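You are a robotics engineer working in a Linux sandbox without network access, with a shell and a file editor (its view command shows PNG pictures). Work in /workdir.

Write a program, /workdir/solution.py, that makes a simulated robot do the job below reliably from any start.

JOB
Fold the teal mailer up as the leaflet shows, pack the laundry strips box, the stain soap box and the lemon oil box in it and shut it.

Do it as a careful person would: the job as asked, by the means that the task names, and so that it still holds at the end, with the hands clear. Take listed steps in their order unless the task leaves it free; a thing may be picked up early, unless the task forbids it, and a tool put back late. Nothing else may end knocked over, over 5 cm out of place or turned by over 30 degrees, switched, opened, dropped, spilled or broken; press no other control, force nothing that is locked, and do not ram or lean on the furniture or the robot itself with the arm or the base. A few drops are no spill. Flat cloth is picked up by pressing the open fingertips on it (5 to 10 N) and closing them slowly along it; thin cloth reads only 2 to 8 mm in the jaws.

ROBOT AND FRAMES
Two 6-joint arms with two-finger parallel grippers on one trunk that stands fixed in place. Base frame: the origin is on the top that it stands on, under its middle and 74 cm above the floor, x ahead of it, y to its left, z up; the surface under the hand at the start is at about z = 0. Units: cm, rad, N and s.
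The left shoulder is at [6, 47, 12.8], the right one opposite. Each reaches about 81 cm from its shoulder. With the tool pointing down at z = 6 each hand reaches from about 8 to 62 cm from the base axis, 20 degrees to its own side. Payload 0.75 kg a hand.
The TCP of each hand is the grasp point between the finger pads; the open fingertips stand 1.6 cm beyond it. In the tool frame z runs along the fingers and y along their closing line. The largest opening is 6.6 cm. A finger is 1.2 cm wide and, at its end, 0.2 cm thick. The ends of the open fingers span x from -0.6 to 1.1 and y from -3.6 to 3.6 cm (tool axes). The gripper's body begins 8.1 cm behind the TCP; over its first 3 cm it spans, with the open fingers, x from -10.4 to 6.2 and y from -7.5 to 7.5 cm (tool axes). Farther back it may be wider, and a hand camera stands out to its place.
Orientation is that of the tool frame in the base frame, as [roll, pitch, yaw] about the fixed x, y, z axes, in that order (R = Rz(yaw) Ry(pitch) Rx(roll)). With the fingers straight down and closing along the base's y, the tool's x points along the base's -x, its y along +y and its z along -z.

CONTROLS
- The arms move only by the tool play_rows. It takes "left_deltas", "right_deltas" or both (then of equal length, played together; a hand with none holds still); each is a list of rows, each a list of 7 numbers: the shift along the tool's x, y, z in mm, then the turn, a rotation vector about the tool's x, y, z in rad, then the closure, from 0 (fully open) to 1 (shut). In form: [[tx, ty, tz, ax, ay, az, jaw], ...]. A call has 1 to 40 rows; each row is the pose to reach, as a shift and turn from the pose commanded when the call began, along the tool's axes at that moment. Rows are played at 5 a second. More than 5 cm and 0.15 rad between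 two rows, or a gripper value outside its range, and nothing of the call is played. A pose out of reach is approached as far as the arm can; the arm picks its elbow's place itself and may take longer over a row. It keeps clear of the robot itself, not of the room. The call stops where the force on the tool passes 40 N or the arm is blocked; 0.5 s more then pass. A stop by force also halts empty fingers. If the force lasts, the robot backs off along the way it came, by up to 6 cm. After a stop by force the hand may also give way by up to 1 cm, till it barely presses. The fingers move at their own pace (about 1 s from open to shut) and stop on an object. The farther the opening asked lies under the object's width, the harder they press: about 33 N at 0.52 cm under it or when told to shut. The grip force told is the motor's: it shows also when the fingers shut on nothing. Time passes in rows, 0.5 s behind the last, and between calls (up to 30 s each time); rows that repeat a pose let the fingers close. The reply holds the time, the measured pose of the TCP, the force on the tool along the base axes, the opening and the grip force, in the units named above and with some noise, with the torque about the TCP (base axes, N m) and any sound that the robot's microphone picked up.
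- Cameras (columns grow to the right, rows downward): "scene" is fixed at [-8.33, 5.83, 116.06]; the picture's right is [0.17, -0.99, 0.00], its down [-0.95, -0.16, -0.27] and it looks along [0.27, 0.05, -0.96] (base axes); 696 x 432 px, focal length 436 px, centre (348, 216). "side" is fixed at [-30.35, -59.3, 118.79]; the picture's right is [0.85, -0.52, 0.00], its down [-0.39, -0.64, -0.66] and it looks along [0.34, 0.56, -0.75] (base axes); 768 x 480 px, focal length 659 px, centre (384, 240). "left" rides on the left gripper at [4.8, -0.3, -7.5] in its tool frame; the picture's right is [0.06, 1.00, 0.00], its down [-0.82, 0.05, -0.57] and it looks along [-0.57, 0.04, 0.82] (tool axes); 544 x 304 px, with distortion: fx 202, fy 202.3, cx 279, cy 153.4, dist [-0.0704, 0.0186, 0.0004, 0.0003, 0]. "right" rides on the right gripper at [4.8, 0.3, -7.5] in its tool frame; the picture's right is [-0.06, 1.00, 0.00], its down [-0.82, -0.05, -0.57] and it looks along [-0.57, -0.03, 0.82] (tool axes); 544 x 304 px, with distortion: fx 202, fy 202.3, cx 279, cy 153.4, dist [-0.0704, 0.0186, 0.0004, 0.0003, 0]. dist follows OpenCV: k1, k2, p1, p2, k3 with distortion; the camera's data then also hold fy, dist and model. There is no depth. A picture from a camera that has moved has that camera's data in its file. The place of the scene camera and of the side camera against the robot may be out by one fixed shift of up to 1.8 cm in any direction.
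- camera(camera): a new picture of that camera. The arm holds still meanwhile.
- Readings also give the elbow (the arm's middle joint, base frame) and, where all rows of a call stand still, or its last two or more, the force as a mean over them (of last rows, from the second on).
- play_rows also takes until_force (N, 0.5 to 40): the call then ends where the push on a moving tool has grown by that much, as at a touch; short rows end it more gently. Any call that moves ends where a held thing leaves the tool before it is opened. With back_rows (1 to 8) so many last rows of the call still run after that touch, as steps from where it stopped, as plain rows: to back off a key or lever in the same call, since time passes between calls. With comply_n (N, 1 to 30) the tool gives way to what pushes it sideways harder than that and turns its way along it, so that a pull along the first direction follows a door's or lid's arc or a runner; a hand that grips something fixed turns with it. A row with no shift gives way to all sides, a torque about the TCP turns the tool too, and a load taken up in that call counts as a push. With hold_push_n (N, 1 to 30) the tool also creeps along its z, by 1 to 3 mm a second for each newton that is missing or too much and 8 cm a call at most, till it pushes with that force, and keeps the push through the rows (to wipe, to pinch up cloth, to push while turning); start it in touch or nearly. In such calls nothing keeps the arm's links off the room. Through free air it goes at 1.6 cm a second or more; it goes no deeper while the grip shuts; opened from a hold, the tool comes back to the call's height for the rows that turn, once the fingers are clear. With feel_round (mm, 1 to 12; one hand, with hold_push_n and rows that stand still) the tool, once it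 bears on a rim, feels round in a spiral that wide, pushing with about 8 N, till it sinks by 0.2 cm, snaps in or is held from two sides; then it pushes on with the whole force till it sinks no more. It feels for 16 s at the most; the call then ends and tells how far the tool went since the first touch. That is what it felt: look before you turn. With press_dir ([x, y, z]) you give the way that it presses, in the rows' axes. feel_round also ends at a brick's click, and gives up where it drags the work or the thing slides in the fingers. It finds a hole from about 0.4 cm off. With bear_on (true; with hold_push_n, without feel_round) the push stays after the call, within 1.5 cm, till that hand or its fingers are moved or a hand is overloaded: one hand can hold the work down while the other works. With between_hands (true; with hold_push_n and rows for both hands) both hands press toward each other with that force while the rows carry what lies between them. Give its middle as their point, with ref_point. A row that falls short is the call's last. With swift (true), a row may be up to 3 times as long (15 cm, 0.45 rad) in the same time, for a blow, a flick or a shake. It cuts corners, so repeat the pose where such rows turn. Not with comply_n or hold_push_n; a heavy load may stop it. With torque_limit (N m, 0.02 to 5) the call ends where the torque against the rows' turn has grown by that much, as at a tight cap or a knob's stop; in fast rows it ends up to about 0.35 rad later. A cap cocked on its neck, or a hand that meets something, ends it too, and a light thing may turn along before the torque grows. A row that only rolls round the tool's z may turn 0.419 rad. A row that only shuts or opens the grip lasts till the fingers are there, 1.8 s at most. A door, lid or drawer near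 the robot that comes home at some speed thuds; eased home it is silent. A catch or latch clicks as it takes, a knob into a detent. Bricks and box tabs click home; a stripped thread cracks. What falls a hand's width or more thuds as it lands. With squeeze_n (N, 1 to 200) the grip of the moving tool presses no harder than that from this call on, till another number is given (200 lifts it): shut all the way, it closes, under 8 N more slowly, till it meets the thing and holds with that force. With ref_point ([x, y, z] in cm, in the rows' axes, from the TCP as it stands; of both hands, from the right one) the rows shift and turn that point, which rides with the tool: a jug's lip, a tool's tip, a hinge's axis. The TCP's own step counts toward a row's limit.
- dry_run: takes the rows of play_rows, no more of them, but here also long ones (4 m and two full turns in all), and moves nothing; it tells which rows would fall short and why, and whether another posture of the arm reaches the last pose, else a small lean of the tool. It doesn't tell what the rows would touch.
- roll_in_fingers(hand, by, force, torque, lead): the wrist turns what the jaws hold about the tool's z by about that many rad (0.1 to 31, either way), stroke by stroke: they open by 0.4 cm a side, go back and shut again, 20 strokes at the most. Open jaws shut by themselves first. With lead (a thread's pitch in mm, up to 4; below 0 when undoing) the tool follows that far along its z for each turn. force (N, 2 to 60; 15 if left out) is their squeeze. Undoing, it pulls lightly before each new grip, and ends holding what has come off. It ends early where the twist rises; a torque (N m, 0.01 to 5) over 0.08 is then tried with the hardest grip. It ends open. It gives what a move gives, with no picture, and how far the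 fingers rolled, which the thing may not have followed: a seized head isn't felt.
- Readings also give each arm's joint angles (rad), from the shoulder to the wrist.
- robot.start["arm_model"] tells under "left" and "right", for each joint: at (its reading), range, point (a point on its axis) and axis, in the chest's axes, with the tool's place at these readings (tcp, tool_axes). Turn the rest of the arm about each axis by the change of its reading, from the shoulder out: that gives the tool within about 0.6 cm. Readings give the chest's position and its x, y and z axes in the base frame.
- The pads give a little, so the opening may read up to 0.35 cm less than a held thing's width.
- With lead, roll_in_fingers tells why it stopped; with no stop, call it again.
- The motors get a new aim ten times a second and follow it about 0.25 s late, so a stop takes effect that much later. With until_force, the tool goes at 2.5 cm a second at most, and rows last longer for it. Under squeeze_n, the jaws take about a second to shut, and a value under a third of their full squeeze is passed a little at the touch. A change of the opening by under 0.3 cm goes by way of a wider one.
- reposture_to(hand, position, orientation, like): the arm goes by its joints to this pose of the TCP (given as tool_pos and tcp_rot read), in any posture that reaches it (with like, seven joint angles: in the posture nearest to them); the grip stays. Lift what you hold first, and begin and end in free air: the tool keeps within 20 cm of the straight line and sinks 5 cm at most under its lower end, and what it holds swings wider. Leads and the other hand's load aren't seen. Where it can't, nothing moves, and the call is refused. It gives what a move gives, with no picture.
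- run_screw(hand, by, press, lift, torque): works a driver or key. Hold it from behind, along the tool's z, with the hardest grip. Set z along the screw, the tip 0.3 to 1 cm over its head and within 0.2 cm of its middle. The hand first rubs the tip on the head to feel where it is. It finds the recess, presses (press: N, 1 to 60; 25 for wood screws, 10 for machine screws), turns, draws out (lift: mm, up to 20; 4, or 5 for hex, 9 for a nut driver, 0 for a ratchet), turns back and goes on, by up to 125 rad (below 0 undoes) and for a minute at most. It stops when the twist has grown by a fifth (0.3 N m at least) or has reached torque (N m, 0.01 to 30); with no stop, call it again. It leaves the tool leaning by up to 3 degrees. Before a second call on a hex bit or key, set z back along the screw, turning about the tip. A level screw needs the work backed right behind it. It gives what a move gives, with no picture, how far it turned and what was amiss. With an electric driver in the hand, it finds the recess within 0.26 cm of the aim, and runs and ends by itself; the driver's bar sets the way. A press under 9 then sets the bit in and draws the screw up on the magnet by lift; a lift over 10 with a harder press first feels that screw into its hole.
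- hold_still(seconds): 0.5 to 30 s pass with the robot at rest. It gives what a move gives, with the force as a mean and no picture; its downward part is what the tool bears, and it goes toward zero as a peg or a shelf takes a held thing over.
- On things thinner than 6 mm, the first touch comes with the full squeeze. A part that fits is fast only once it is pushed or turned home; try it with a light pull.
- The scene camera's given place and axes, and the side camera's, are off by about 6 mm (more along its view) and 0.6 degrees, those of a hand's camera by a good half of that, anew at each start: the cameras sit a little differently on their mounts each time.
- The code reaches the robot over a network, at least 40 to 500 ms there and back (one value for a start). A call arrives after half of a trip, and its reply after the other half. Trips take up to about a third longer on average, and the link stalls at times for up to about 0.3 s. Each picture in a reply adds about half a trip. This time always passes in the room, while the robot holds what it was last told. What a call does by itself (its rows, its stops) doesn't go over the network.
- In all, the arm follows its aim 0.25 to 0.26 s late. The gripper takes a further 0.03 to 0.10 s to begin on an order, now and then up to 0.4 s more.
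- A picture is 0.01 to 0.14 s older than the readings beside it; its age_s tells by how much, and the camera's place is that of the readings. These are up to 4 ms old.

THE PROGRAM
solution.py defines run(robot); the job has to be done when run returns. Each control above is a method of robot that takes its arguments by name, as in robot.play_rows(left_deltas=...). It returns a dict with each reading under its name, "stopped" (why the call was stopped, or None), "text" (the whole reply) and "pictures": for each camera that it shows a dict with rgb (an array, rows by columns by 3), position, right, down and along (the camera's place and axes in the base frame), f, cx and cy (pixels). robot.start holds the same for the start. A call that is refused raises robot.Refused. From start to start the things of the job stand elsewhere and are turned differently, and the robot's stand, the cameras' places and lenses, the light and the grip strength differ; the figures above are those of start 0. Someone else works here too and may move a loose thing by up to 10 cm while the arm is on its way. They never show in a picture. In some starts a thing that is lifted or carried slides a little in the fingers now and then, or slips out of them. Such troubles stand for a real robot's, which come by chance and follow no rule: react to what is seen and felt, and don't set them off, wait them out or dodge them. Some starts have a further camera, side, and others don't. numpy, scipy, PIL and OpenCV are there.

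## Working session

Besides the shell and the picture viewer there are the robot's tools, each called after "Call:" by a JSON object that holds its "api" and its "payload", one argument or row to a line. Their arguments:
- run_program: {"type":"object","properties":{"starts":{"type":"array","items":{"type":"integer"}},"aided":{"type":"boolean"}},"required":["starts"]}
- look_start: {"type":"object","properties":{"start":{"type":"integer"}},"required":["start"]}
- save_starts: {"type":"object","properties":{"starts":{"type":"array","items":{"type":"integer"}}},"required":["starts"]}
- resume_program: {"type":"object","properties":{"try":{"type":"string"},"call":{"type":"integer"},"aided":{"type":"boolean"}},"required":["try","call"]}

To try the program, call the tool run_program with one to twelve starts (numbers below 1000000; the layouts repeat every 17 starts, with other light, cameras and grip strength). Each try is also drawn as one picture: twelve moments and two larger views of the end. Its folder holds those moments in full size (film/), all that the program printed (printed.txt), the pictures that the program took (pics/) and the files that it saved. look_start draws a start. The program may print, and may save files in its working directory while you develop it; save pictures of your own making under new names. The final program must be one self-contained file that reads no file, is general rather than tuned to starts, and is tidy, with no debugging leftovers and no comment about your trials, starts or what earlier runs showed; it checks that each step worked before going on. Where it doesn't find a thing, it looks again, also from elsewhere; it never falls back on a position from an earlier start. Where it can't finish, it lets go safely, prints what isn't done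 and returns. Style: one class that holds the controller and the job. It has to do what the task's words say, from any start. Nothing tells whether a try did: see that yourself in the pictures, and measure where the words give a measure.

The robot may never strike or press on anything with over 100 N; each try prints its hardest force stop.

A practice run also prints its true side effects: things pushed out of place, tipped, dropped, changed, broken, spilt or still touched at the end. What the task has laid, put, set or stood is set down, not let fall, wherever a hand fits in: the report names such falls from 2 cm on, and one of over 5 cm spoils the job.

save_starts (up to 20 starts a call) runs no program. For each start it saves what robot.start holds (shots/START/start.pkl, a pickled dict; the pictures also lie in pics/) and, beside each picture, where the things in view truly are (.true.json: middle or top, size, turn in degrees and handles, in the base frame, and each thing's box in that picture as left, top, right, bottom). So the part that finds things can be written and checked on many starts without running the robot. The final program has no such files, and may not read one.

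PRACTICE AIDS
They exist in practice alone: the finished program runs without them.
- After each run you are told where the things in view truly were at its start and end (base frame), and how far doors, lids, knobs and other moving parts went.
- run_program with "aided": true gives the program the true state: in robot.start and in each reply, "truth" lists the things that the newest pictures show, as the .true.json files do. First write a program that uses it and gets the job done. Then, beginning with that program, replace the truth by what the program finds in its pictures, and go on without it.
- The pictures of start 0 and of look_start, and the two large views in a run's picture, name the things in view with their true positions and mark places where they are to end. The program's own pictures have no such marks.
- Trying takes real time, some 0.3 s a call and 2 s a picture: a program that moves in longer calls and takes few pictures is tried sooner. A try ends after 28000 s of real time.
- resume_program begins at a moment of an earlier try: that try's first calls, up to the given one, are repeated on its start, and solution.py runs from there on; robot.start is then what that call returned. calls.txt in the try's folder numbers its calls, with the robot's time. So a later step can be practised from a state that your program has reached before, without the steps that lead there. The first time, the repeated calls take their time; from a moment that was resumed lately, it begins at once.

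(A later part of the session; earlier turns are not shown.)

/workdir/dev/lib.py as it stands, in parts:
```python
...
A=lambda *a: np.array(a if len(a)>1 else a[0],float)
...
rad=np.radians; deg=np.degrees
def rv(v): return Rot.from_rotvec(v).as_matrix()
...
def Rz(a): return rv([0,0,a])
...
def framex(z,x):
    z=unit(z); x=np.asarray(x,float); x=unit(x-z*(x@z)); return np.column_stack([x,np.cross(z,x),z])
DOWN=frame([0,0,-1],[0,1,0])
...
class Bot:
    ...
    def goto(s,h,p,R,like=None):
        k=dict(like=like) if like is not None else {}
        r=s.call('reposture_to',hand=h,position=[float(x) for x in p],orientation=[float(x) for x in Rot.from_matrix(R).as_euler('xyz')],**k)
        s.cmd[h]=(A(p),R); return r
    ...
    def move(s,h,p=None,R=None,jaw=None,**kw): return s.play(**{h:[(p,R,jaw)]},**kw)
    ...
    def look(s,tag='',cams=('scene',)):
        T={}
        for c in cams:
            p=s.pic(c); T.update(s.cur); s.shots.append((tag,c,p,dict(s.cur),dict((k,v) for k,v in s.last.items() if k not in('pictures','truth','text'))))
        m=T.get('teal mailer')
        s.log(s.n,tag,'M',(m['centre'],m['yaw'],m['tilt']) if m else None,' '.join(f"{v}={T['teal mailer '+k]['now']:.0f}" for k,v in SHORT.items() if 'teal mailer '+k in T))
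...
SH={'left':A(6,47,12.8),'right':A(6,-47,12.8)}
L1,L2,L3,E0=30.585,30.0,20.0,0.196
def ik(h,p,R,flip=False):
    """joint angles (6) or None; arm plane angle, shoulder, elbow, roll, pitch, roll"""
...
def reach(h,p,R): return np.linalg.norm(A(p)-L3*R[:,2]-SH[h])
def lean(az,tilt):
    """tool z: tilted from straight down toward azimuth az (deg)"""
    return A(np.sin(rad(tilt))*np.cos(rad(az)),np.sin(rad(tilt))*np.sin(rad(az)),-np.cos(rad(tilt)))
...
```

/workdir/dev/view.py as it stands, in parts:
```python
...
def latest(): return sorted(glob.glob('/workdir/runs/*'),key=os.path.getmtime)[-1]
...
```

View /workdir/tmp/v.png

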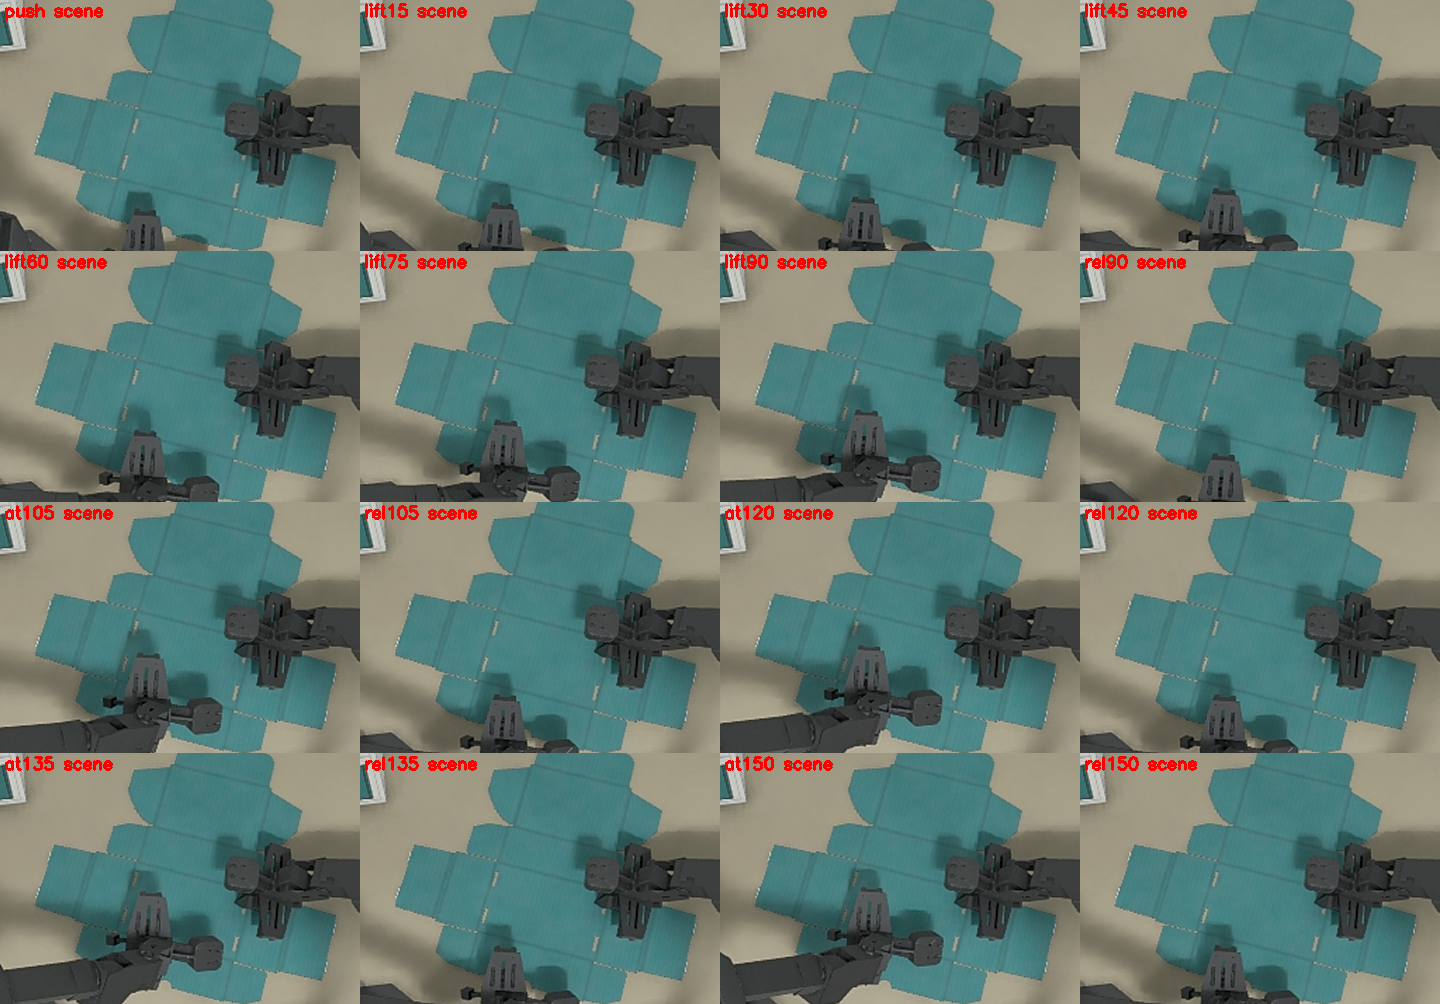

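```bash
cd /workdir; cat >> dev/lib.py <<'E'
def proj(p,X):
    d=np.atleast_2d(X)-p['position']; z=d@p['along']; x=d@p['right']/z; y=d@p['down']/z
    if 'dist' in p:
        k1,k2,p1,p2,_=p['dist']; r=x*x+y*y; g=1+k1*r+k2*r*r; x,y=x*g+2*p1*x*y+p2*(r+2*x*x),y*g+p1*(r+2*y*y)+2*p2*x*y
    return np.stack([p['cx']+p['f']*x,p['cy']+p.get('fy',p['f'])*y],-1)
def true_pose(T):
    """mailer pose refined from part centres"""
    m=T['teal mailer']; P=[];Q=[]
    for n,uv in{'teal mailer':(0,0),'teal mailer lid':(0,19.74),'teal mailer tuck flap':(0,29.17),'teal mailer back wall':(0,9.96),'teal mailer right outer wall':(13.88,0),'teal mailer left outer wall':(-13.88,0),'teal mailer right inner wall':(21.61,0),'teal mailer left inner wall':(-21.61,0),'teal mailer right lid wing':(11.87,19.8),'teal mailer left lid wing':(-11.87,19.8),'teal mailer right back ear':(12.87,9.8),'teal mailer left back ear':(-12.87,9.8)}.items():
        if n in T: P.append(complex(*uv)); Q.append(complex(*T[n]['centre'][:2]))
    P=np.array(P);Q=np.array(Q); a=np.angle(((Q-Q.mean())*np.conj(P-P.mean())).sum()); c=Q.mean()-P.mean()*np.exp(1j*a)
    return A(c.real,c.imag,0),a
E
cat > tmp/outline.py <<'E'
import sys,json,glob; sys.path.insert(0,'dev')
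from lib import *
K=16; g=np.mgrid[0:50*K,0:56*K]/K; U=g[1]-28; V=35-g[0]
ims=[];tes=[];ok=[]
for i in range(17):
    s=pickle.load(open(f'shots/{i}/start.pkl','rb')); T={}
    for f in glob.glob(f'shots/{i}/pics/*.true.json'):
        for t in json.load(open(f))['things']: T[t['name']]=t
    c,a=true_pose(T); X=c+np.stack([U,V,U*0+0.25],-1).reshape(-1,3)@Rz(a).T
    for cam in('scene','side'):
        p=s['pictures'][cam]
        if -p['along'][2]<0.7: continue
        uv=proj(p,X).reshape(*U.shape,2).astype(np.float32)-0.5
        im=cv2.remap(p['rgb'],uv[...,0],uv[...,1],cv2.INTER_CUBIC).astype(np.float32)
        r,gg,bb=im[...,0],im[...,1],im[...,2]
        t=((gg+bb)/2-r)/(gg+10); 
        ims.append(im); tes.append(np.clip((t+0.1)/0.6,0,1).astype(np.float32)); ok.append((im.max(2)>75).astype(np.uint8))
ref=np.median(tes,0).astype(np.float32); ref=np.maximum(ref,ref[:,::-1])
for it in range(2):
    W=[];O=[];I=[];Hs=[]
    for t,o,im in zip(tes,ok,ims):
        H=np.eye(2,3,dtype=np.float32)
        try: _,H=cv2.findTransformECC(cv2.resize(ref,None,fx=.25,fy=.25,interpolation=cv2.INTER_AREA),cv2.resize(t,None,fx=.25,fy=.25,interpolation=cv2.INTER_AREA),H,cv2.MOTION_AFFINE,(3,100,1e-5),cv2.erode(cv2.resize(o,None,fx=.25,fy=.25),np.ones((7,7))),5)
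        except Exception as e: continue
        H[:,2]*=4; Hs.append(H)
        w=lambda x:cv2.warpAffine(x,H,U.shape[::-1],flags=cv2.INTER_LINEAR|cv2.WARP_INVERSE_MAP)
        m=w(cv2.erode(o,np.ones((15,15)))).astype(bool); x=w(t); x[~m]=np.nan; W.append(x); x=w(im[...,1]); x=x/np.median(x[480:640,340:560]); x[~m]=np.nan; I.append(x)
    W=np.array(W+[x[:,::-1] for x in W]); ref=np.nan_to_num(np.nanmedian(W,0)).astype(np.float32); del W
    print(np.mean(Hs,0))
I=np.nan_to_num(np.nanmedian(np.array(I+[x[:,::-1] for x in I]),0))
np.savez('tmp/ref.npz',ref=ref,I=I)
im=np.dstack([ref*200,np.clip((I-0.7)*400,0,255),np.clip((I-0.7)*400,0,255)*0.5]).astype(np.uint8)
im=cv2.resize(im[:,28*K:],None,fx=1.5,fy=1.5)
for u in range(0,28):
    for v in range(-14,35): cv2.circle(im,(u*24,(35-v)*24),2 if u%5==0 and v%5==0 else 0,(0,0,255),-1)
cv2.imwrite('tmp/a.png',im)
cs,_=cv2.findContours((ref>0.5).astype(np.uint8),cv2.RETR_EXTERNAL,cv2.CHAIN_APPROX_NONE); c=max(cs,key=len)
q=cv2.approxPolyDP(c,1.3,True)[:,0]; q=np.stack([q[:,0]/K-28,35-q[:,1]/K],1); print([tuple(np.round(x,2).tolist()) for x in q if x[0]>-0.1])
E
python3 tmp/outline.py 2>&1 | grep -v Warn
```

```text
[[ 1.02 -0.   -9.25]
 [-0.    1.   -0.85]]
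[[ 1.02 -0.   -9.93]
 [-0.    1.   -1.23]]
[(0.25, -12.25), (0.62, -12.44), (1.25, -13.19), (2.75, -13.31), (9.69, -13.25), (10.5, -13.0), (12.25, -12.94), (13.44, -12.75), (15.38, -11.69), (15.62, -11.31), (15.69, -7.88), (15.56, -7.06), (15.19, -6.62), (15.31, -6.38), (16.88, -6.25), (17.75, -5.81), (24.06, -5.56), (24.5, -5.38), (24.75, -4.38), (24.75, -2.94), (24.56, -1.69), (24.56, 1.56), (24.75, 2.5), (24.56, 5.56), (24.31, 5.81), (23.31, 5.94), (17.62, 6.12), (17.0, 6.5), (15.44, 6.69), (15.31, 6.94), (15.62, 7.44), (15.69, 11.31), (15.56, 11.75), (15.25, 12.06), (13.38, 13.06), (10.25, 13.31), (9.38, 13.81), (9.44, 14.0), (9.81, 14.25), (10.5, 14.44), (11.31, 14.88), (12.56, 15.88), (13.69, 17.19), (14.62, 18.56), (15.06, 19.44), (15.06, 23.0), (14.62, 23.44), (9.62, 25.19), (9.12, 25.56), (8.94, 26.0), (8.5, 26.5), (8.5, 30.38), (8.38, 31.12), (8.19, 31.56), (7.69, 32.12), (6.69, 32.56)]
```

View /workdir/tmp/a.png

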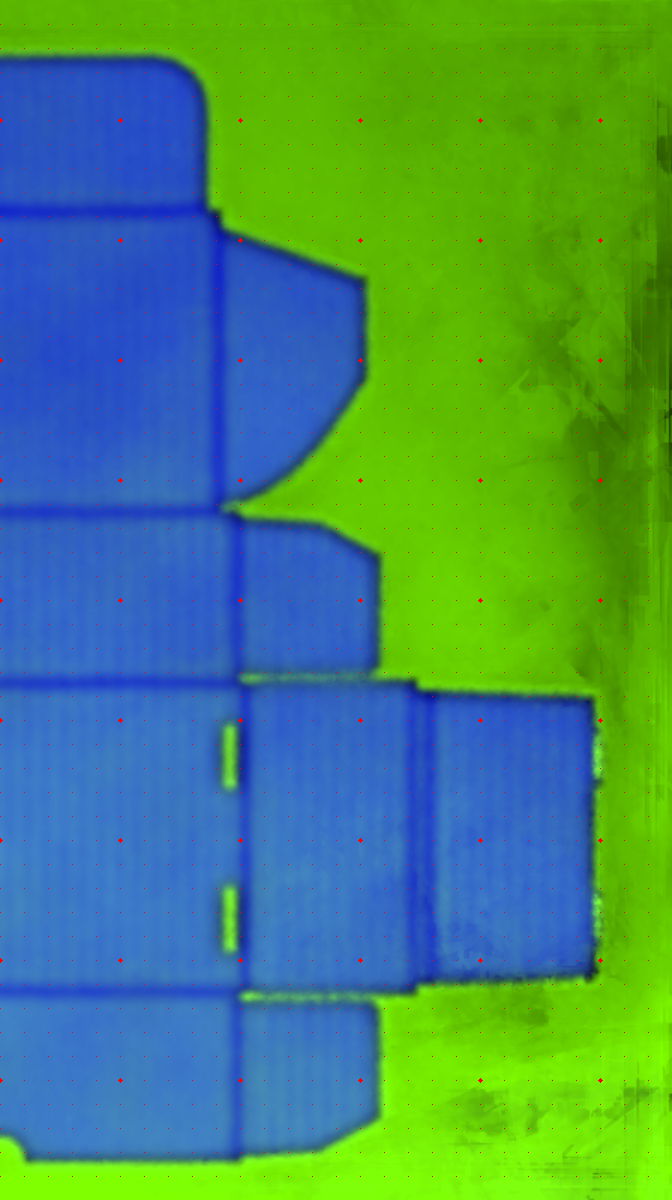

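```bash
cd /workdir; cat > dev/exp.py <<'E'
from lib import *
def go(b):
    b.look('s')
    rng=np.random.default_rng(1)
    for h in('left','right'):
        n=0
        if h=='right': b.goto('left',A(30,36,25),DOWN)
        for it in range(2000):
            if n>=22: break
            p=A(rng.uniform(14,42),rng.uniform(-5,36),rng.uniform(7,20))
            z=lean(rng.uniform(0,360),rng.uniform(0,55)); R=framex(z,A(*rng.normal(size=2),0))
            q=ik(h,p,R)
            if q is None or reach(h,p,R)>59 or abs(q[5])>2.3 or abs(q[3])>1.5 or q[4]>2.1 or q[4]<0.3: continue
            if (p-20*z)[0]<8 or (p-20*z)[0]>45: continue
            cp=p+R@A(4.8,0,-7.5); d=R@A(-0.45,0,0.85)
            if d[2]>-0.55: continue
            hit=cp-d*cp[2]/d[2]
            if np.linalg.norm(hit[:2]-A(28,14))>13: continue
            try:
                b.move(h,b.cmd[h][0]+A(0,0,max(0,16-b.cmd[h][0][2])))
                b.goto(h,p+A(0,0,6),R); b.move(h,p)
            except Exception as e: continue
            b.look(h,(h,)); n+=1
E
```

```text
(no output)
```

Call:
{"api": "resume_program", "payload": {
  "try": "005_start2",
  "call": 7,
  "aided": true
}}

```text
start 2: the program ran to its end; ended at 209 s after 180 calls; force stops 0; side effects: none; picture: runs/009_start2/film.png
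truly, at the start (base frame, cm): teal mailer middle [10.8, 20.3, 0.2], turned -111.0 degrees; laundry strips box middle [27.7, -22.1, 1.7], turned -76.0 degrees; teal mailer inside top [11.2, 20.2, 0.3], turned -111.0 degrees; stain soap box middle [18.9, -24.3, 1.8], turned -76.0 degrees; lemon oil box middle [10.7, -26.4, 1.8], turned -76.0 degrees; teal mailer tuck flap middle [38.0, 9.8, 0.2], turned to -0.0 degrees (shut 90.0, open 0.0); teal mailer lid middle [29.2, 13.2, 0.2], turned to -0.0 degrees (shut 90.0, open 0.0); teal mailer right lid wing middle [25.0, 2.1, 0.2], turned to 0.0 degrees (shut 90.0, open 0.0); teal mailer left lid wing middle [33.6, 24.2, 0.2], turned to 0.0 degrees (shut 90.0, open 0.0); teal mailer back wall middle [20.1, 16.7, 0.2], turned to -0.0 degrees (shut 90.0, open 0.0); small black board middle [19.2, -24.3, 0.5], turned -76.0 degrees; teal mailer right back ear middle [15.3, 4.8, 0.2], turned to 0.0 degrees (shut 90.0, open 0.0); teal mailer left back ear middle [24.6, 28.8, 0.2], turned to 0.0 degrees (shut 90.0, open 0.0); teal mailer right outer wall middle [5.8, 7.4, 0.2], turned to 0.0 degrees (shut 90.0, open 0.0); teal mailer left outer wall middle [15.9, 33.3, 0.2], turned to 0.0 degrees (shut 90.0, open 0.0); teal mailer right wall top middle [4.4, 3.8, 0.2], turned to 0.0 degrees (shut 90.0, open 0.0)
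truly, at the end (base frame, cm): teal mailer middle [24.2, 15.4, 0.2], turned -104.0 degrees; laundry strips box middle [27.7, -22.1, 1.7], turned -76.0 degrees; teal mailer inside top [24.6, 15.3, 0.3], turned -104.0 degrees; stain soap box middle [18.9, -24.3, 1.8], turned -76.0 degrees; lemon oil box middle [10.7, -26.4, 1.8], turned -76.0 degrees; teal mailer right back ear middle [30.5, 0.5, 0.2], turned to 0.1 degrees (shut 90.0, open 0.0); teal mailer right lid wing middle [40.4, -1.0, 0.2], turned to 0.1 degrees (shut 90.0, open 0.0); teal mailer right outer wall middle [20.7, 1.9, 0.2], turned to 0.0 degrees (shut 90.0, open 0.0); teal mailer back wall middle [33.8, 12.9, 0.2], turned to -0.0 degrees (shut 90.0, open 0.0); teal mailer right wall top middle [19.7, -1.8, 0.2], turned to 0.0 degrees (shut 90.0, open 0.0); teal mailer right inner wall middle [18.8, -5.5, 0.2], turned to 0.0 degrees (shut 90.0, open 0.0); teal mailer lid middle [43.3, 10.5, 0.2], turned to 0.0 degrees (shut 90.0, open 0.0); teal mailer right front ear middle [11.4, 5.4, 0.2], turned to 0.0 degrees (shut 90.0, open 0.0); teal mailer left inner wall middle [29.6, 36.3, 0.2], turned to 0.0 degrees (shut 90.0, open 0.0); teal mailer left wall top middle [28.6, 32.6, 0.2], turned to 0.0 degrees (shut 90.0, open 0.0); teal mailer tuck flap middle [52.4, 8.1, 0.2], turned to 0.0 degrees (shut 90.0, open 0.0)
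truly, parts that move: teal mailer tuck flap turns from 90 (shut) to 0 (open) degrees: -0 at the start, -0 to -0 on the way, 0 at the end; teal mailer lid turns from 90 (shut) to 0 (open) degrees: -0 at the start, -0 to -0 on the way, 0 at the end; teal mailer right lid wing turns from 90 (shut) to 0 (open) degrees: 0 at the start, 0 to 0.1 on the way, 0.1 at the end; teal mailer left lid wing turns from 90 (shut) to 0 (open) degrees: 0 at the start, 0 to 0.2 on the way, 0.2 at the end; teal mailer back wall turns from 90 (shut) to 0 (open) degrees: -0 at the start, -0 to -0 on the way, -0 at the end; teal mailer right back ear turns from 90 (shut) to 0 (open) degrees: 0 at the start, 0 to 0.1 on the way, 0.1 at the end; teal mailer left back ear turns from 90 (shut) to 0 (open) degrees: 0 at the start, 0 to 0.1 on the way, 0.1 at the end; teal mailer right outer wall turns from 90 (shut) to 0 (open) degrees: 0 at the start, 0 to 0 on the way, 0 at the end
```

```bash
cd /workdir; cat > dev/vis.py <<'E'
from lib import *
from scipy.ndimage import map_coordinates
MID=0.15
def _half(pts): return pts+[(-u,v) for u,v in pts[::-1]]
def _panels():
    P={}
    def add(n,par,piv,ax,pts): P[n]=(par,A(*piv,MID),A(*ax,0),A([(u,v,MID) for u,v in pts]))
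    add('base',None,(0,0),(1,0),_half([(10.33,-6.4),(10.33,6.4)]))
    add('F','base',(0,-6.4),(-1,0),_half([(0.01,-12.3),(0.7,-12.6),(1.0,-13.3),(10,-13.3),(10,-6.4)]))
    add('B','base',(0,6.4),(1,0),_half([(10,6.4),(10,13.5)]))
    add('Lid','B',(0,13.5),(1,0),_half([(9.2,13.5),(9.2,25.97)]))
    add('Tk','Lid',(0,25.97),(1,0),_half([(8.65,25.97),(8.65,30.4),(8.4,31.4),(7.7,32.1),(6.65,32.4)]))
    ear=[(10,6.75),(15.4,6.75),(15.75,7.1),(15.75,11.7),(13.45,12.95),(10,13.2)]
    wing=[(9.2,13.9),(10.6,14.35),(11.45,14.8),(12.7,15.8),(13.8,17.1),(14.7,18.4),(15.2,19.2),(15.2,23.2),(9.2,25.3)]
    for s,n in((1,'R'),(-1,'L')):
        m=lambda pts,t=1:[(s*u,t*v) for u,v in pts][::s*t]
        add(n+'o','base',(s*10.33,0),(0,-s),m([(10.33,-6.45),(17.42,-6.45),(17.42,6.45),(10.33,6.45)]))
        add(n+'t',n+'o',(s*17.42,0),(0,-s),m([(17.42,-6.1),(18.09,-6.1),(18.09,6.1),(17.42,6.1)]))
        add(n+'i',n+'t',(s*18.09,0),(0,-s),m([(18.09,-6.05),(24.8,-5.75),(24.8,5.75),(18.09,6.05)]))
        add('e'+n+'F','F',(s*10,0),(0,-s),m(ear,-1)); add('e'+n+'B','B',(s*10,0),(0,-s),m(ear))
        add('w'+n,'Lid',(s*9.2,0),(0,-s),m(wing))
    return P
PAN=_panels()
def frames(ang):
    F={}
    for n,(par,piv,ax,pts) in PAN.items():
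        if par is None: F[n]=(np.eye(3),np.zeros(3)); continue
        R0,t0=F[par]; R=rv(ax*rad(ang.get(n,0))); F[n]=(R0@R,t0+R0@(piv-R@piv))
    return F
def teal(rgb):
    x=cv2.GaussianBlur(rgb.astype(np.float32),(0,0),0.6); return ((x[...,1]+x[...,2])/2-x[...,0])/(x[...,1]+12),x.max(2)
def flat_edges(step=0.6):
    X=[];N=[]
    polys=[p[3][:,:2].astype(np.float32) for p in PAN.values()]
    for pts in polys:
        for a,b in zip(pts,np.roll(pts,-1,0)):
            L=np.linalg.norm(b-a); d=(b-a)/L; n=A(d[1],-d[0]); k=max(1,int(L/step))
            for t in(np.arange(k)+.5)/k:
                x=a+(b-a)*t
                if all(cv2.pointPolygonTest(q,tuple(map(float,x+n*e)),False)<0 for q in polys for e in(0.1,0.5,0.9)): X.append([*x,0.3]); N.append([*n,0])
    return A(X),A(N)
EX,EN=flat_edges()
def find_edges(p,T,X,N,rng):
    """nearest teal->not teal step along the normal"""
    t,br=T; d=X-p['position']; z=d@p['along']; ok=(z>1)&(np.linalg.norm(d,axis=1)<z*2.1)
    z0=np.where(ok,1,np.nan); uv=proj(p,X); tang=proj(p,X+0.05*np.cross([0,0,1],N))-uv; n=np.stack([tang[:,1],-tang[:,0]],1); n/=np.linalg.norm(n,axis=1)[:,None]
    n*=np.sign(((proj(p,X+0.05*N)-uv)*n).sum(1))[:,None]
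    s=np.arange(-rng-3,rng+3.01,0.5); G=uv[:,None]+n[:,None]*s[None,:,None]-0.5
    v=map_coordinates(t,[G[...,1],G[...,0]],order=1,cval=np.nan); w=map_coordinates(br,[G[...,1],G[...,0]],order=1,cval=np.nan)
    inner,outer=v[:,:-12],v[:,12:]; c=(v[:,5:-7]-v[:,7:-5])
    good=(inner>0.33)&(outer<0.12)&(w[:,12:]>0.75*w[:,:-12])&(w[:,12:]>55)
    c=np.where(good,c,-1); c[~np.isfinite(c)]=-1; k=np.argmax(c*(1-0.3*np.abs(s[6:-6])/rng),1); i=np.arange(len(X))
    ok&=c[i,k]>0.04
    mid=(inner[i,k]+outer[i,k])/2; seg=v[i[:,None],k[:,None]+np.arange(13)]
    pos=s[k]+0.5*(np.clip((seg-outer[i,k][:,None])/(inner[i,k]-outer[i,k])[:,None],0,1)[:,1:-1].sum(1)+0.5)
    return ok,uv+n*pos[:,None],n
def moved(p,x):
    q=dict(p); R=rv(x[3:]); q['position']=p['position']+x[:3]
    for k in('right','down','along'): q[k]=R@p[k]
    return q
from scipy.optimize import least_squares
def fit_cam(p,c,a,x=None,ranges=(25,16,10,6,4,3)):
    T=teal(p['rgb']); X=c+EX@Rz(a).T; N=EN@Rz(a).T; x=np.zeros(6) if x is None else x
    for rng in ranges:
        ok,m,n=find_edges(moved(p,x),T,X,N,rng)
        f=lambda x:np.r_[((proj(moved(p,x),X[ok])-m[ok])*n[ok]).sum(1),x/A(2,2,2,.1,.1,.1)*(1 if rng<7 else 4)]
        r=least_squares(f,x,loss='cauchy',f_scale=max(0.5,rng/6)); x=r.x
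    return x,ok.sum(),np.median(np.abs(r.fun[:-6])),np.sqrt(np.diag(np.linalg.inv(r.jac.T@r.jac)))*0.5,(X[ok],m[ok],n[ok])
def draw(p,c,a,ang={},im=None,k=1,col=(255,0,255)):
    im=cv2.resize(p['rgb'][:,:,::-1],None,fx=k,fy=k) if im is None else im
    for n,(R,t) in frames(ang).items():
        pts=PAN[n][3]; X=np.concatenate([np.linspace(u,v,6) for u,v in zip(pts,np.roll(pts,-1,0))]); X=c+(X@R.T+t)@Rz(a).T
        d=X-p['position']; ok=np.linalg.norm(d,axis=1)<2.1*(d@p['along']); uv=(proj(p,X)*k-.5).round().astype(int)
        for i in range(len(X)-1):
            if ok[i] and ok[i+1]: cv2.line(im,tuple(uv[i].tolist()),tuple(uv[i+1].tolist()),col,1)
    return im
E
cat > tmp/cal.py <<'E'
import sys,glob; sys.path.insert(0,'dev')
from vis import *
from view import latest
d=latest(); print(d); S=pickle.load(open(d+'/shots.pkl','rb')); out=[]; T=[]
tr={}
for s in S: tr.update(s[3])
c,a=true_pose(tr); print(c,deg(a),S[0][3]['teal mailer']['centre'])
for tag,cam,p,_,l in S[1:]:
    x,n,e,sd,obs=fit_cam(p,c,a)
    P=A(l[cam+'_tool_pos']); R=Rot.from_euler('xyz',l[cam+'_tcp_rot']).as_matrix()
    dP=p['position']+x[:3]+rv(x[3:])@(P-p['position'])-P
    print(cam[0],n,'%.2f'%e,'dTCP',dP,'tool',R.T@dP,'rot',deg(R.T@x[3:]),'sd %.2f %.2f'%(sd[:3].max(),deg(sd[3:].max())))
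    out.append((cam,p,l,x,n,e,obs)); T.append(draw(moved(p,x),c,a))
pickle.dump(out,open('tmp/cal.pkl','wb'))
cv2.imwrite('tmp/a.png',np.vstack([np.hstack(T[i:i+3]) for i in(0,22)]))
E
python3 tmp/cal.py 2>&1 | grep -v Warn
```

```text
  d=X-p['position']; ok=np.linalg.norm(d,axis=1)<2.1*(d@p['along']); uv=(proj(p,X)*k-.5).round().astype(int)
/workdir/runs/009_start2
[24.18 15.4   0.  ] -104.45141659818897 [24.2, 15.4, 0.2]
l 89 0.12 dTCP [ 0.3  -0.39 -0.86] tool [-0.31  0.03  0.95] rot [-0.95  1.93 -1.16] sd 0.13 0.18
l 74 0.19 dTCP [ 0.35  0.71 -0.49] tool [-0.42  0.66  0.5 ] rot [-1.76  2.11 -0.64] sd 0.08 0.17
l 195 0.22 dTCP [-0.29 -0.28 -0.34] tool [-0.33 -0.13  0.39] rot [ 2.12 -0.08 -0.48] sd 0.04 0.06
l 104 0.32 dTCP [ 0.82  1.09 -0.33] tool [-0.88  0.82  0.71] rot [-2.65  1.85 -0.99] sd 0.11 0.14
l 176 0.13 dTCP [ 0.73  0.71 -0.6 ] tool [-0.16  0.73  0.92] rot [-1.4   2.46 -0.98] sd 0.05 0.07
l 26 0.17 dTCP [ 0.05  0.14 -0.5 ] tool [-0.13  0.05  0.5 ] rot [ 1.45  1.77 -1.15] sd 0.77 1.51
l 130 0.13 dTCP [ 0.49  0.51 -0.89] tool [-0.04  0.7   0.89] rot [ 0.26  2.15 -0.87] sd 0.08 0.10
l 148 0.12 dTCP [ 0.47  0.85 -0.82] tool [0.09 0.95 0.83] rot [-0.24  2.12 -0.59] sd 0.06 0.09
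l 59 0.28 dTCP [ 0.94  0.76 -1.24] tool [ 0.05 -1.13  1.31] rot [ 0.78 -0.92 -1.3 ] sd 0.09 0.19
l 100 0.17 dTCP [ 0.75  1.16 -0.8 ] tool [-1.17  0.79  0.76] rot [-2.53  0.47 -0.86] sd 0.08 0.09
l 91 0.14 dTCP [ 0.04  0.57 -0.74] tool [ 0.3  -0.18  0.87] rot [ 2.16 -0.06 -0.58] sd 0.17 0.31
l 142 0.17 dTCP [ 0.22  0.6  -0.71] tool [-0.08  0.72  0.63] rot [-0.19  2.24 -0.56] sd 0.05 0.08
l 153 0.13 dTCP [ 0.43  0.96 -0.72] tool [-0.77  0.72  0.72] rot [-2.58  0.97 -0.74] sd 0.07 0.09
l 100 0.19 dTCP [-0.03  0.76 -0.82] tool [ 0.14 -0.78  0.79] rot [ 1.34 -0.66 -1.63] sd 0.05 0.07
l 128 0.15 dTCP [ 0.46  0.94 -0.24] tool [-0.26  0.88  0.56] rot [-1.1   2.59 -0.37] sd 0.09 0.12
l 174 0.14 dTCP [ 0.91  0.58 -0.58] tool [-0.19  0.79  0.92] rot [-1.37  2.66 -1.28] sd 0.03 0.05
l 236 0.15 dTCP [ 0.23  0.03 -0.68] tool [-0.12  0.17  0.69] rot [ 0.75  2.32 -0.89] sd 0.04 0.07
l 108 0.22 dTCP [ 0.63  1.   -0.78] tool [0.   1.12 0.86] rot [ 0.02  1.94 -0.45] sd 0.07 0.12
l 145 0.14 dTCP [ 0.87  1.34 -0.48] tool [-0.49  1.11  1.14] rot [-2.15  1.54 -0.56] sd 0.14 0.18
l 153 0.16 dTCP [-0.6  -0.65  0.26] tool [0.13 0.81 0.43] rot [-2.73  0.15  0.04] sd 0.04 0.09
l 85 0.11 dTCP [-0.72 -0.15 -0.04] tool [-0.27  0.52  0.44] rot [-2.91 -0.71 -0.46] sd 0.13 0.24
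l 214 0.11 dTCP [ 0.82  0.58 -0.79] tool [-0.39  0.81  0.9 ] rot [-1.57  2.18 -1.08] sd 0.03 0.05
r 204 0.21 dTCP [0.01 0.42 0.49] tool [-0.55 -0.04 -0.34] rot [ 1.2  -0.12 -1.62] sd 0.03 0.05
r 108 0.18 dTCP [-0.57  0.09 -0.07] tool [ 0.38 -0.33  0.28] rot [-1.08 -1.7  -1.3 ] sd 0.13 0.24
r 86 0.17 dTCP [-0.42  0.71  0.75] tool [ 0.25 -0.93 -0.57] rot [ 0.25  1.46 -1.82] sd 0.07 0.10
r 130 0.10 dTCP [-0.48  0.18  0.83] tool [-0.34  0.02 -0.92] rot [ 1.03 -2.16 -1.06] sd 0.10 0.15
r 163 0.21 dTCP [-0.52  0.57  0.49] tool [ 0.    0.88 -0.24] rot [-0.02 -1.64 -1.55] sd 0.07 0.10
r 137 0.25 dTCP [-0.45  0.49  0.46] tool [ 0.13  0.75 -0.27] rot [ 0.26 -1.56 -1.5 ] sd 0.07 0.11
r 154 0.17 dTCP [-0.46  0.68  0.56] tool [-0.32  0.76 -0.55] rot [ 0.24 -2.35 -0.55] sd 0.05 0.09
r 113 0.28 dTCP [-0.17  0.42  0.38] tool [-0.06  0.52 -0.26] rot [ 1.23 -1.53 -0.97] sd 0.09 0.15
r 141 0.12 dTCP [-0.51  0.1   0.61] tool [-0.52 -0.13 -0.59] rot [ 1.36 -0.62 -1.59] sd 0.12 0.16
r 153 0.23 dTCP [-0.4   0.51  0.45] tool [ 0.63  0.4  -0.24] rot [-1.36 -1.18 -1.62] sd 0.03 0.05
r 98 0.16 dTCP [-0.09  0.65  0.45] tool [-0.33 -0.59 -0.41] rot [ 0.93  1.47 -0.92] sd 0.04 0.07
r 124 0.12 dTCP [-0.23  0.3   0.75] tool [-0.3  -0.18 -0.76] rot [ 2.03 -0.67 -0.87] sd 0.13 0.16
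r 121 0.12 dTCP [-0.23  0.78  0.42] tool [ 0.29  0.75 -0.45] rot [-0.29 -2.36  0.02] sd 0.08 0.10
r 111 0.16 dTCP [-0.83  0.29  0.82] tool [-0.67 -0.43 -0.9 ] rot [ 1.51 -1.66 -1.46] sd 0.13 0.18
r 194 0.17 dTCP [-0.22  0.35  0.07] tool [-0.    0.42  0.05] rot [ 0.68 -2.24 -0.46] sd 0.05 0.06
r 145 0.20 dTCP [-0.08  0.54  0.37] tool [-0.45 -0.21 -0.44] rot [2.16 0.26 0.01] sd 0.05 0.09
r 200 0.23 dTCP [-0.08  0.57  0.62] tool [-0.66  0.06 -0.52] rot [ 1.53 -0.71 -1.13] sd 0.05 0.07
r 139 0.31 dTCP [-0.86  1.08  0.72] tool [ 0.25 -1.12 -1.06] rot [ 0.71  2.43 -0.97] sd 0.07 0.12
r 94 0.12 dTCP [-0.3  -0.2   0.15] tool [ 0.34 -0.01 -0.19] rot [ 0.65 -0.82 -1.82] sd 0.19 0.26
r 36 0.04 dTCP [-0.95 -0.29  1.14] tool [ 0.89 -0.33 -1.17] rot [-0.81 -0.   -1.02] sd 0.28 0.52
r 124 0.21 dTCP [-0.12  0.54  0.45] tool [-0.58  0.04 -0.42] rot [ 1.76 -0.59 -0.97] sd 0.04 0.08
r 147 0.25 dTCP [-0.37  0.3  -0.03] tool [0.32 0.15 0.31] rot [ 0.71 -2.19 -0.68] sd 0.03 0.06
```

View /workdir/tmp/a.png

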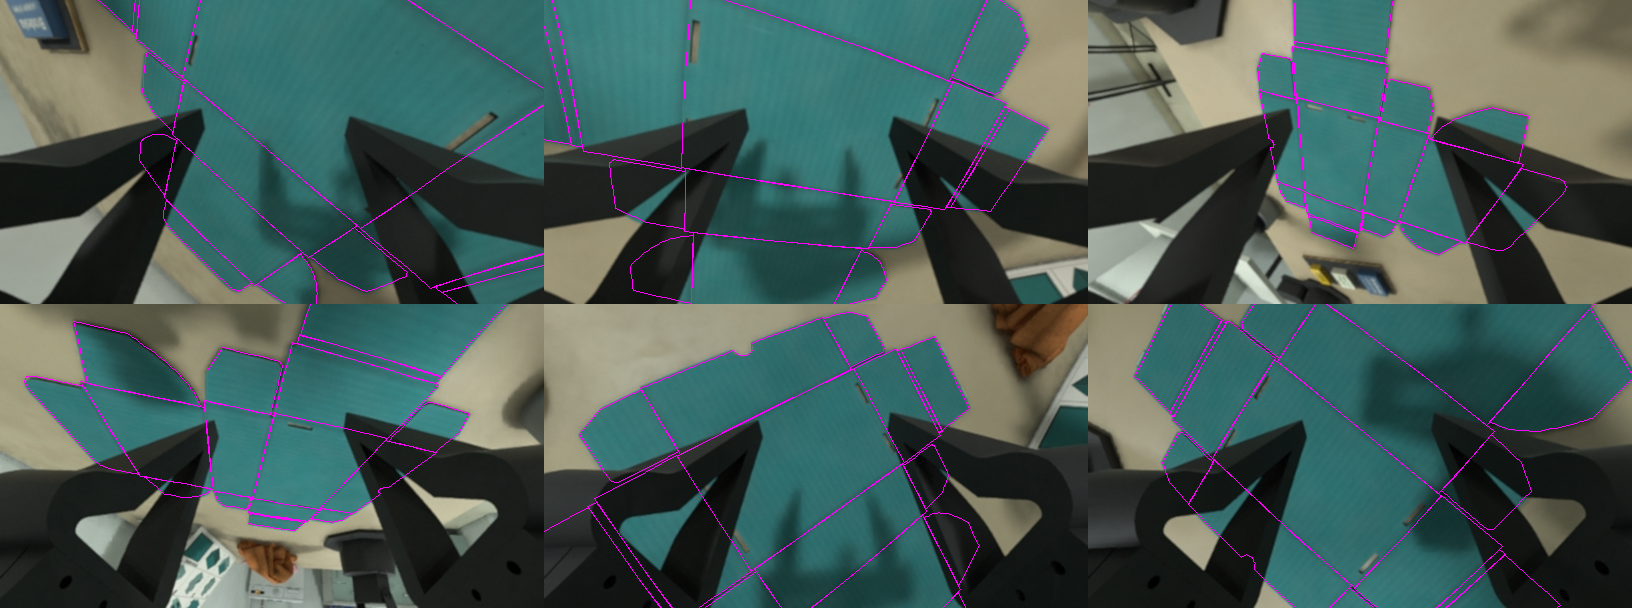

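```bash
cd /workdir; cat >> dev/lib.py <<'E'
def axes_points(h,q):
    """joint axes and points of the canonical arm"""
    F0=Rz(q[0]); s=SH[h]; e=s+L1*(F0@rv([0,q[1]+E0,0]))[:,2]; F=F0@rv([0,q[1]+q[2],0]); w=e+L2*F[:,2]
    G=F@Rz(q[3]); H=G@rv([0,q[4],0]); R=H@Rz(q[5])
    return A([0,0,1],F0[:,1],F0[:,1],F[:,2],G[:,1],H[:,2]),A(s,s,e,w,w,w),w+L3*R[:,2],R
def canon(h,j):
    j=A(j)[[0,1,3,4,5,6]]; return j*(A(-1,1,1,-1,1,-1) if h=='left' else 1)
E
cat > tmp/cal2.py <<'E'
import sys; sys.path.insert(0,'dev')
from vis import *
D=pickle.load(open('tmp/cal.pkl','rb'))
def grav(ax,pt,P,R):
    ms=[(0.8,(pt[1]+pt[2])/2,2),(0.7,(pt[2]+pt[3])/2,3),(0.9,P-R[:,2]*12-R[:,0]*0.8,6)]
    return A([sum(m*9.81*ax[j]@np.cross(c-pt[j],[0,0,-1])/100 for m,c,k in ms if j<k) for j in range(6)])
for h in('left','right'):
    rows=[d for d in D if d[0]==h and d[4]>80]
    for model in('off','off+flex','off+flex+sign'):
        M=[];Y=[]
        for cam,p,l,x,n,e,obs in rows:
            q=canon(h,l[h+'_joint angles']); ax,pt,P,R=axes_points(h,q)
            P0=A(l[h+'_tool_pos']); dP=p['position']+x[:3]+rv(x[3:])@(P0-p['position'])-P0
            J=np.vstack([np.cross(ax,P-pt).T,ax.T*20]); g=grav(ax,pt,P,R)
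            C=np.zeros((6,6)); C[:3,:3]=R; C[3:,3:]=R*20; C[:3,3:]=np.cross(R.T,P0-p['position']).T
            cols=[J*0.03,C*A(.2,.2,.2,.006,.006,.006)]
            if 'flex' in model: cols.append(J*g*0.01)
            if 'sign' in model: cols.append(J*np.tanh(g/0.05)*0.01)
            M.append(np.hstack(cols)); Y.append(np.r_[dP,x[3:]*20])
        M=np.vstack(M);Y=np.concatenate(Y); w=np.linalg.solve(M.T@M/0.01+np.eye(M.shape[1]),M.T@Y/0.01); r=(Y-M@w).reshape(-1,6)
        print(h,model,'rms pos',r[:,:3].std(0),'rot',deg(r[:,3:].std(0)/20),'max',np.abs(r[:,:3]).max().round(2))
        print('    off',deg(w[:6]*.03),'cam',w[6:9]*.2,deg(w[9:12]*.006),'flex',deg(w[12:18]*.01),'sign',deg(w[18:]*.01))
    print('fk err',np.abs(P-P0).max())
E
python3 tmp/cal2.py
```

```text
left off rms pos [0.1  0.24 0.11] rot [0.3  0.18 0.22] max 0.45
    off [ 1.    0.41 -1.13 -0.83  2.96  0.34] cam [-0.41  0.18  1.07] [-0.39 -0.07 -0.04] flex [] sign []
left off+flex rms pos [0.09 0.23 0.09] rot [0.31 0.16 0.25] max 0.43
    off [ 0.99  0.87 -1.46 -0.81  2.85  0.33] cam [-0.4   0.18  0.99] [-0.34 -0.09 -0.04] flex [ 0.   -0.07  0.12 -0.78 -0.09 -0.08] sign []
left off+flex+sign rms pos [0.09 0.22 0.09] rot [0.33 0.17 0.25] max 0.42
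    off [ 0.99  0.79 -1.3  -0.84  2.81  0.35] cam [-0.39  0.18  0.98] [-0.34 -0.07 -0.04] flex [ 0.   -0.07  0.12 -0.3  -0.25 -0.  ] sign [ 0.    0.09 -0.14 -0.16  0.03 -0.16]
fk err 0.04136421850886052
right off rms pos [0.11 0.19 0.09] rot [0.19 0.17 0.24] max 0.35
    off [ 1.02  0.34 -0.54 -2.06 -0.79  0.59] cam [ 0.16 -0.04 -0.39] [-0.26 -0.19  0.04] flex [] sign []
right off+flex rms pos [0.11 0.19 0.09] rot [0.19 0.19 0.24] max 0.35
    off [ 1.02  0.38 -0.95 -2.05 -0.81  0.59] cam [ 0.16 -0.04 -0.41] [-0.26 -0.22  0.05] flex [ 0.   -0.    0.11 -0.3   0.05  0.01] sign []
right off+flex+sign rms pos [0.11 0.19 0.09] rot [0.2  0.19 0.24] max 0.35
    off [ 1.02  0.34 -0.86 -2.05 -0.83  0.59] cam [ 0.16 -0.04 -0.41] [-0.26 -0.22  0.04] flex [ 0.   -0.    0.11 -0.32 -0.07 -0.01] sign [ 0.    0.04 -0.1   0.01  0.07  0.02]
fk err 0.03880403369547025
```

```bash
cd /workdir; cat > tmp/cal2.py <<'E'
import sys; sys.path.insert(0,'dev')
from vis import *
D=pickle.load(open('tmp/cal.pkl','rb'))
def grav(ax,pt,P,R):
    ms=[(0.8,(pt[1]+pt[2])/2,2),(0.7,(pt[2]+pt[3])/2,3),(0.9,P-R[:,2]*12-R[:,0]*0.8,6)]
    return A([sum(m*9.81*ax[j]@np.cross(c-pt[j],[0,0,-1])/100 for m,c,k in ms if j<k) for j in range(6)])
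for h in('left','right'):
    rows=[d for d in D if d[0]==h and d[4]>80]
    for model in('off','base','base+flex','base+flex+tilt'):
        M=[];Y=[]
        for cam,p,l,x,n,e,obs in rows:
            q=canon(h,l[h+'_joint angles']); ax,pt,P,R=axes_points(h,q)
            P0=A(l[h+'_tool_pos']); dP=p['position']+x[:3]+rv(x[3:])@(P0-p['position'])-P0
            J=np.vstack([np.cross(ax,P-pt).T,ax.T*20]); g=grav(ax,pt,P,R)
            C=np.zeros((6,6)); C[:3,:3]=R; C[3:,3:]=R*20; C[:3,3:]=np.cross(R.T,P0-p['position']).T
            cols=[J*0.03,C*A(.3,.3,.5,.006,.006,.006)]
            if 'base' in model: cols.append(np.eye(6)[:,:3]*1)
            if 'flex' in model: cols.append(J*g*0.01)
            if 'tilt' in model: cols.append(np.vstack([np.cross(np.eye(3),P-pt[0]).T,np.eye(3)*20])[:,:2]*0.01)
            M.append(np.hstack(cols)); Y.append(np.r_[dP,x[3:]*20])
        M=np.vstack(M);Y=np.concatenate(Y); w=np.linalg.solve(M.T@M/0.01+np.eye(M.shape[1]),M.T@Y/0.01); r=(Y-M@w).reshape(-1,6)
        print(h,model,'rms pos',np.sqrt((r[:,:3]**2).mean(0)),'rot',deg(np.sqrt((r[:,3:]**2).mean(0))/20),'max',np.abs(r[:,:3]).max().round(2))
        print('    off',deg(w[:6]*.03),'cam',w[6:9]*A(.3,.3,.5),deg(w[9:12]*.006),'base',w[12:15],'flex',deg(w[15:21]*.01),'tilt',deg(w[21:]*.01))
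E
python3 tmp/cal2.py
```

```text
left off rms pos [0.12 0.23 0.1 ] rot [0.3  0.18 0.23] max 0.45
    off [ 1.01  0.38 -1.19 -0.83  3.04  0.32] cam [-0.42  0.18  1.12] [-0.39 -0.07 -0.02] base [] flex [] tilt []
left base rms pos [0.07 0.19 0.1 ] rot [0.28 0.17 0.22] max 0.36
    off [ 0.45 -0.29 -0.35 -0.91  2.91 -0.18] cam [-0.38  0.11  0.93] [-0.38 -0.05 -0.01] base [ 0.58 -0.08 -0.2 ] flex [] tilt []
left base+flex rms pos [0.07 0.18 0.1 ] rot [0.29 0.16 0.22] max 0.35
    off [ 0.44 -0.39 -0.54 -0.89  2.88 -0.19] cam [-0.38  0.12  0.88] [-0.36 -0.03 -0.01] base [ 0.58 -0.09 -0.25] flex [ 0.    0.01  0.07 -0.27 -0.16 -0.03] tilt []
left base+flex+tilt rms pos [0.07 0.18 0.08] rot [0.29 0.15 0.22] max 0.36
    off [ 0.44 -0.51 -0.16 -1.04  2.99 -0.16] cam [-0.38  0.12  0.85] [-0.3  -0.03 -0.01] base [ 0.62 -0.06 -0.32] flex [ 0.    0.01 -0.06 -0.34 -0.19 -0.05] tilt [ 0.24 -0.11]
right off rms pos [0.12 0.19 0.09] rot [0.21 0.17 0.24] max 0.34
    off [ 1.02  0.38 -0.57 -2.06 -0.79  0.6 ] cam [ 0.17 -0.04 -0.42] [-0.26 -0.19  0.04] base [] flex [] tilt []
right base rms pos [0.1  0.19 0.09] rot [0.19 0.18 0.23] max 0.37
    off [ 0.87  0.06 -0.05 -2.03 -0.95  0.46] cam [ 0.18 -0.05 -0.43] [-0.23 -0.2   0.03] base [-0.08  0.22 -0.01] flex [] tilt []
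right base+flex rms pos [0.1  0.19 0.09] rot [0.19 0.19 0.23] max 0.37
    off [ 0.88 -0.21 -0.36 -2.03 -0.91  0.47] cam [ 0.18 -0.05 -0.46] [-0.24 -0.21  0.04] base [-0.06  0.25 -0.07] flex [ 0.    0.02  0.1  -0.2  -0.15 -0.07] tilt []
right base+flex+tilt rms pos [0.09 0.19 0.09] rot [0.19 0.18 0.23] max 0.36
    off [ 0.94 -0.51 -0.28 -1.92 -0.9   0.52] cam [ 0.18 -0.07 -0.47] [-0.25 -0.21  0.04] base [ 0.01  0.23 -0.09] flex [ 0.    0.02  0.08 -0.32 -0.16 -0.06] tilt [-0.32 -0.04]
```

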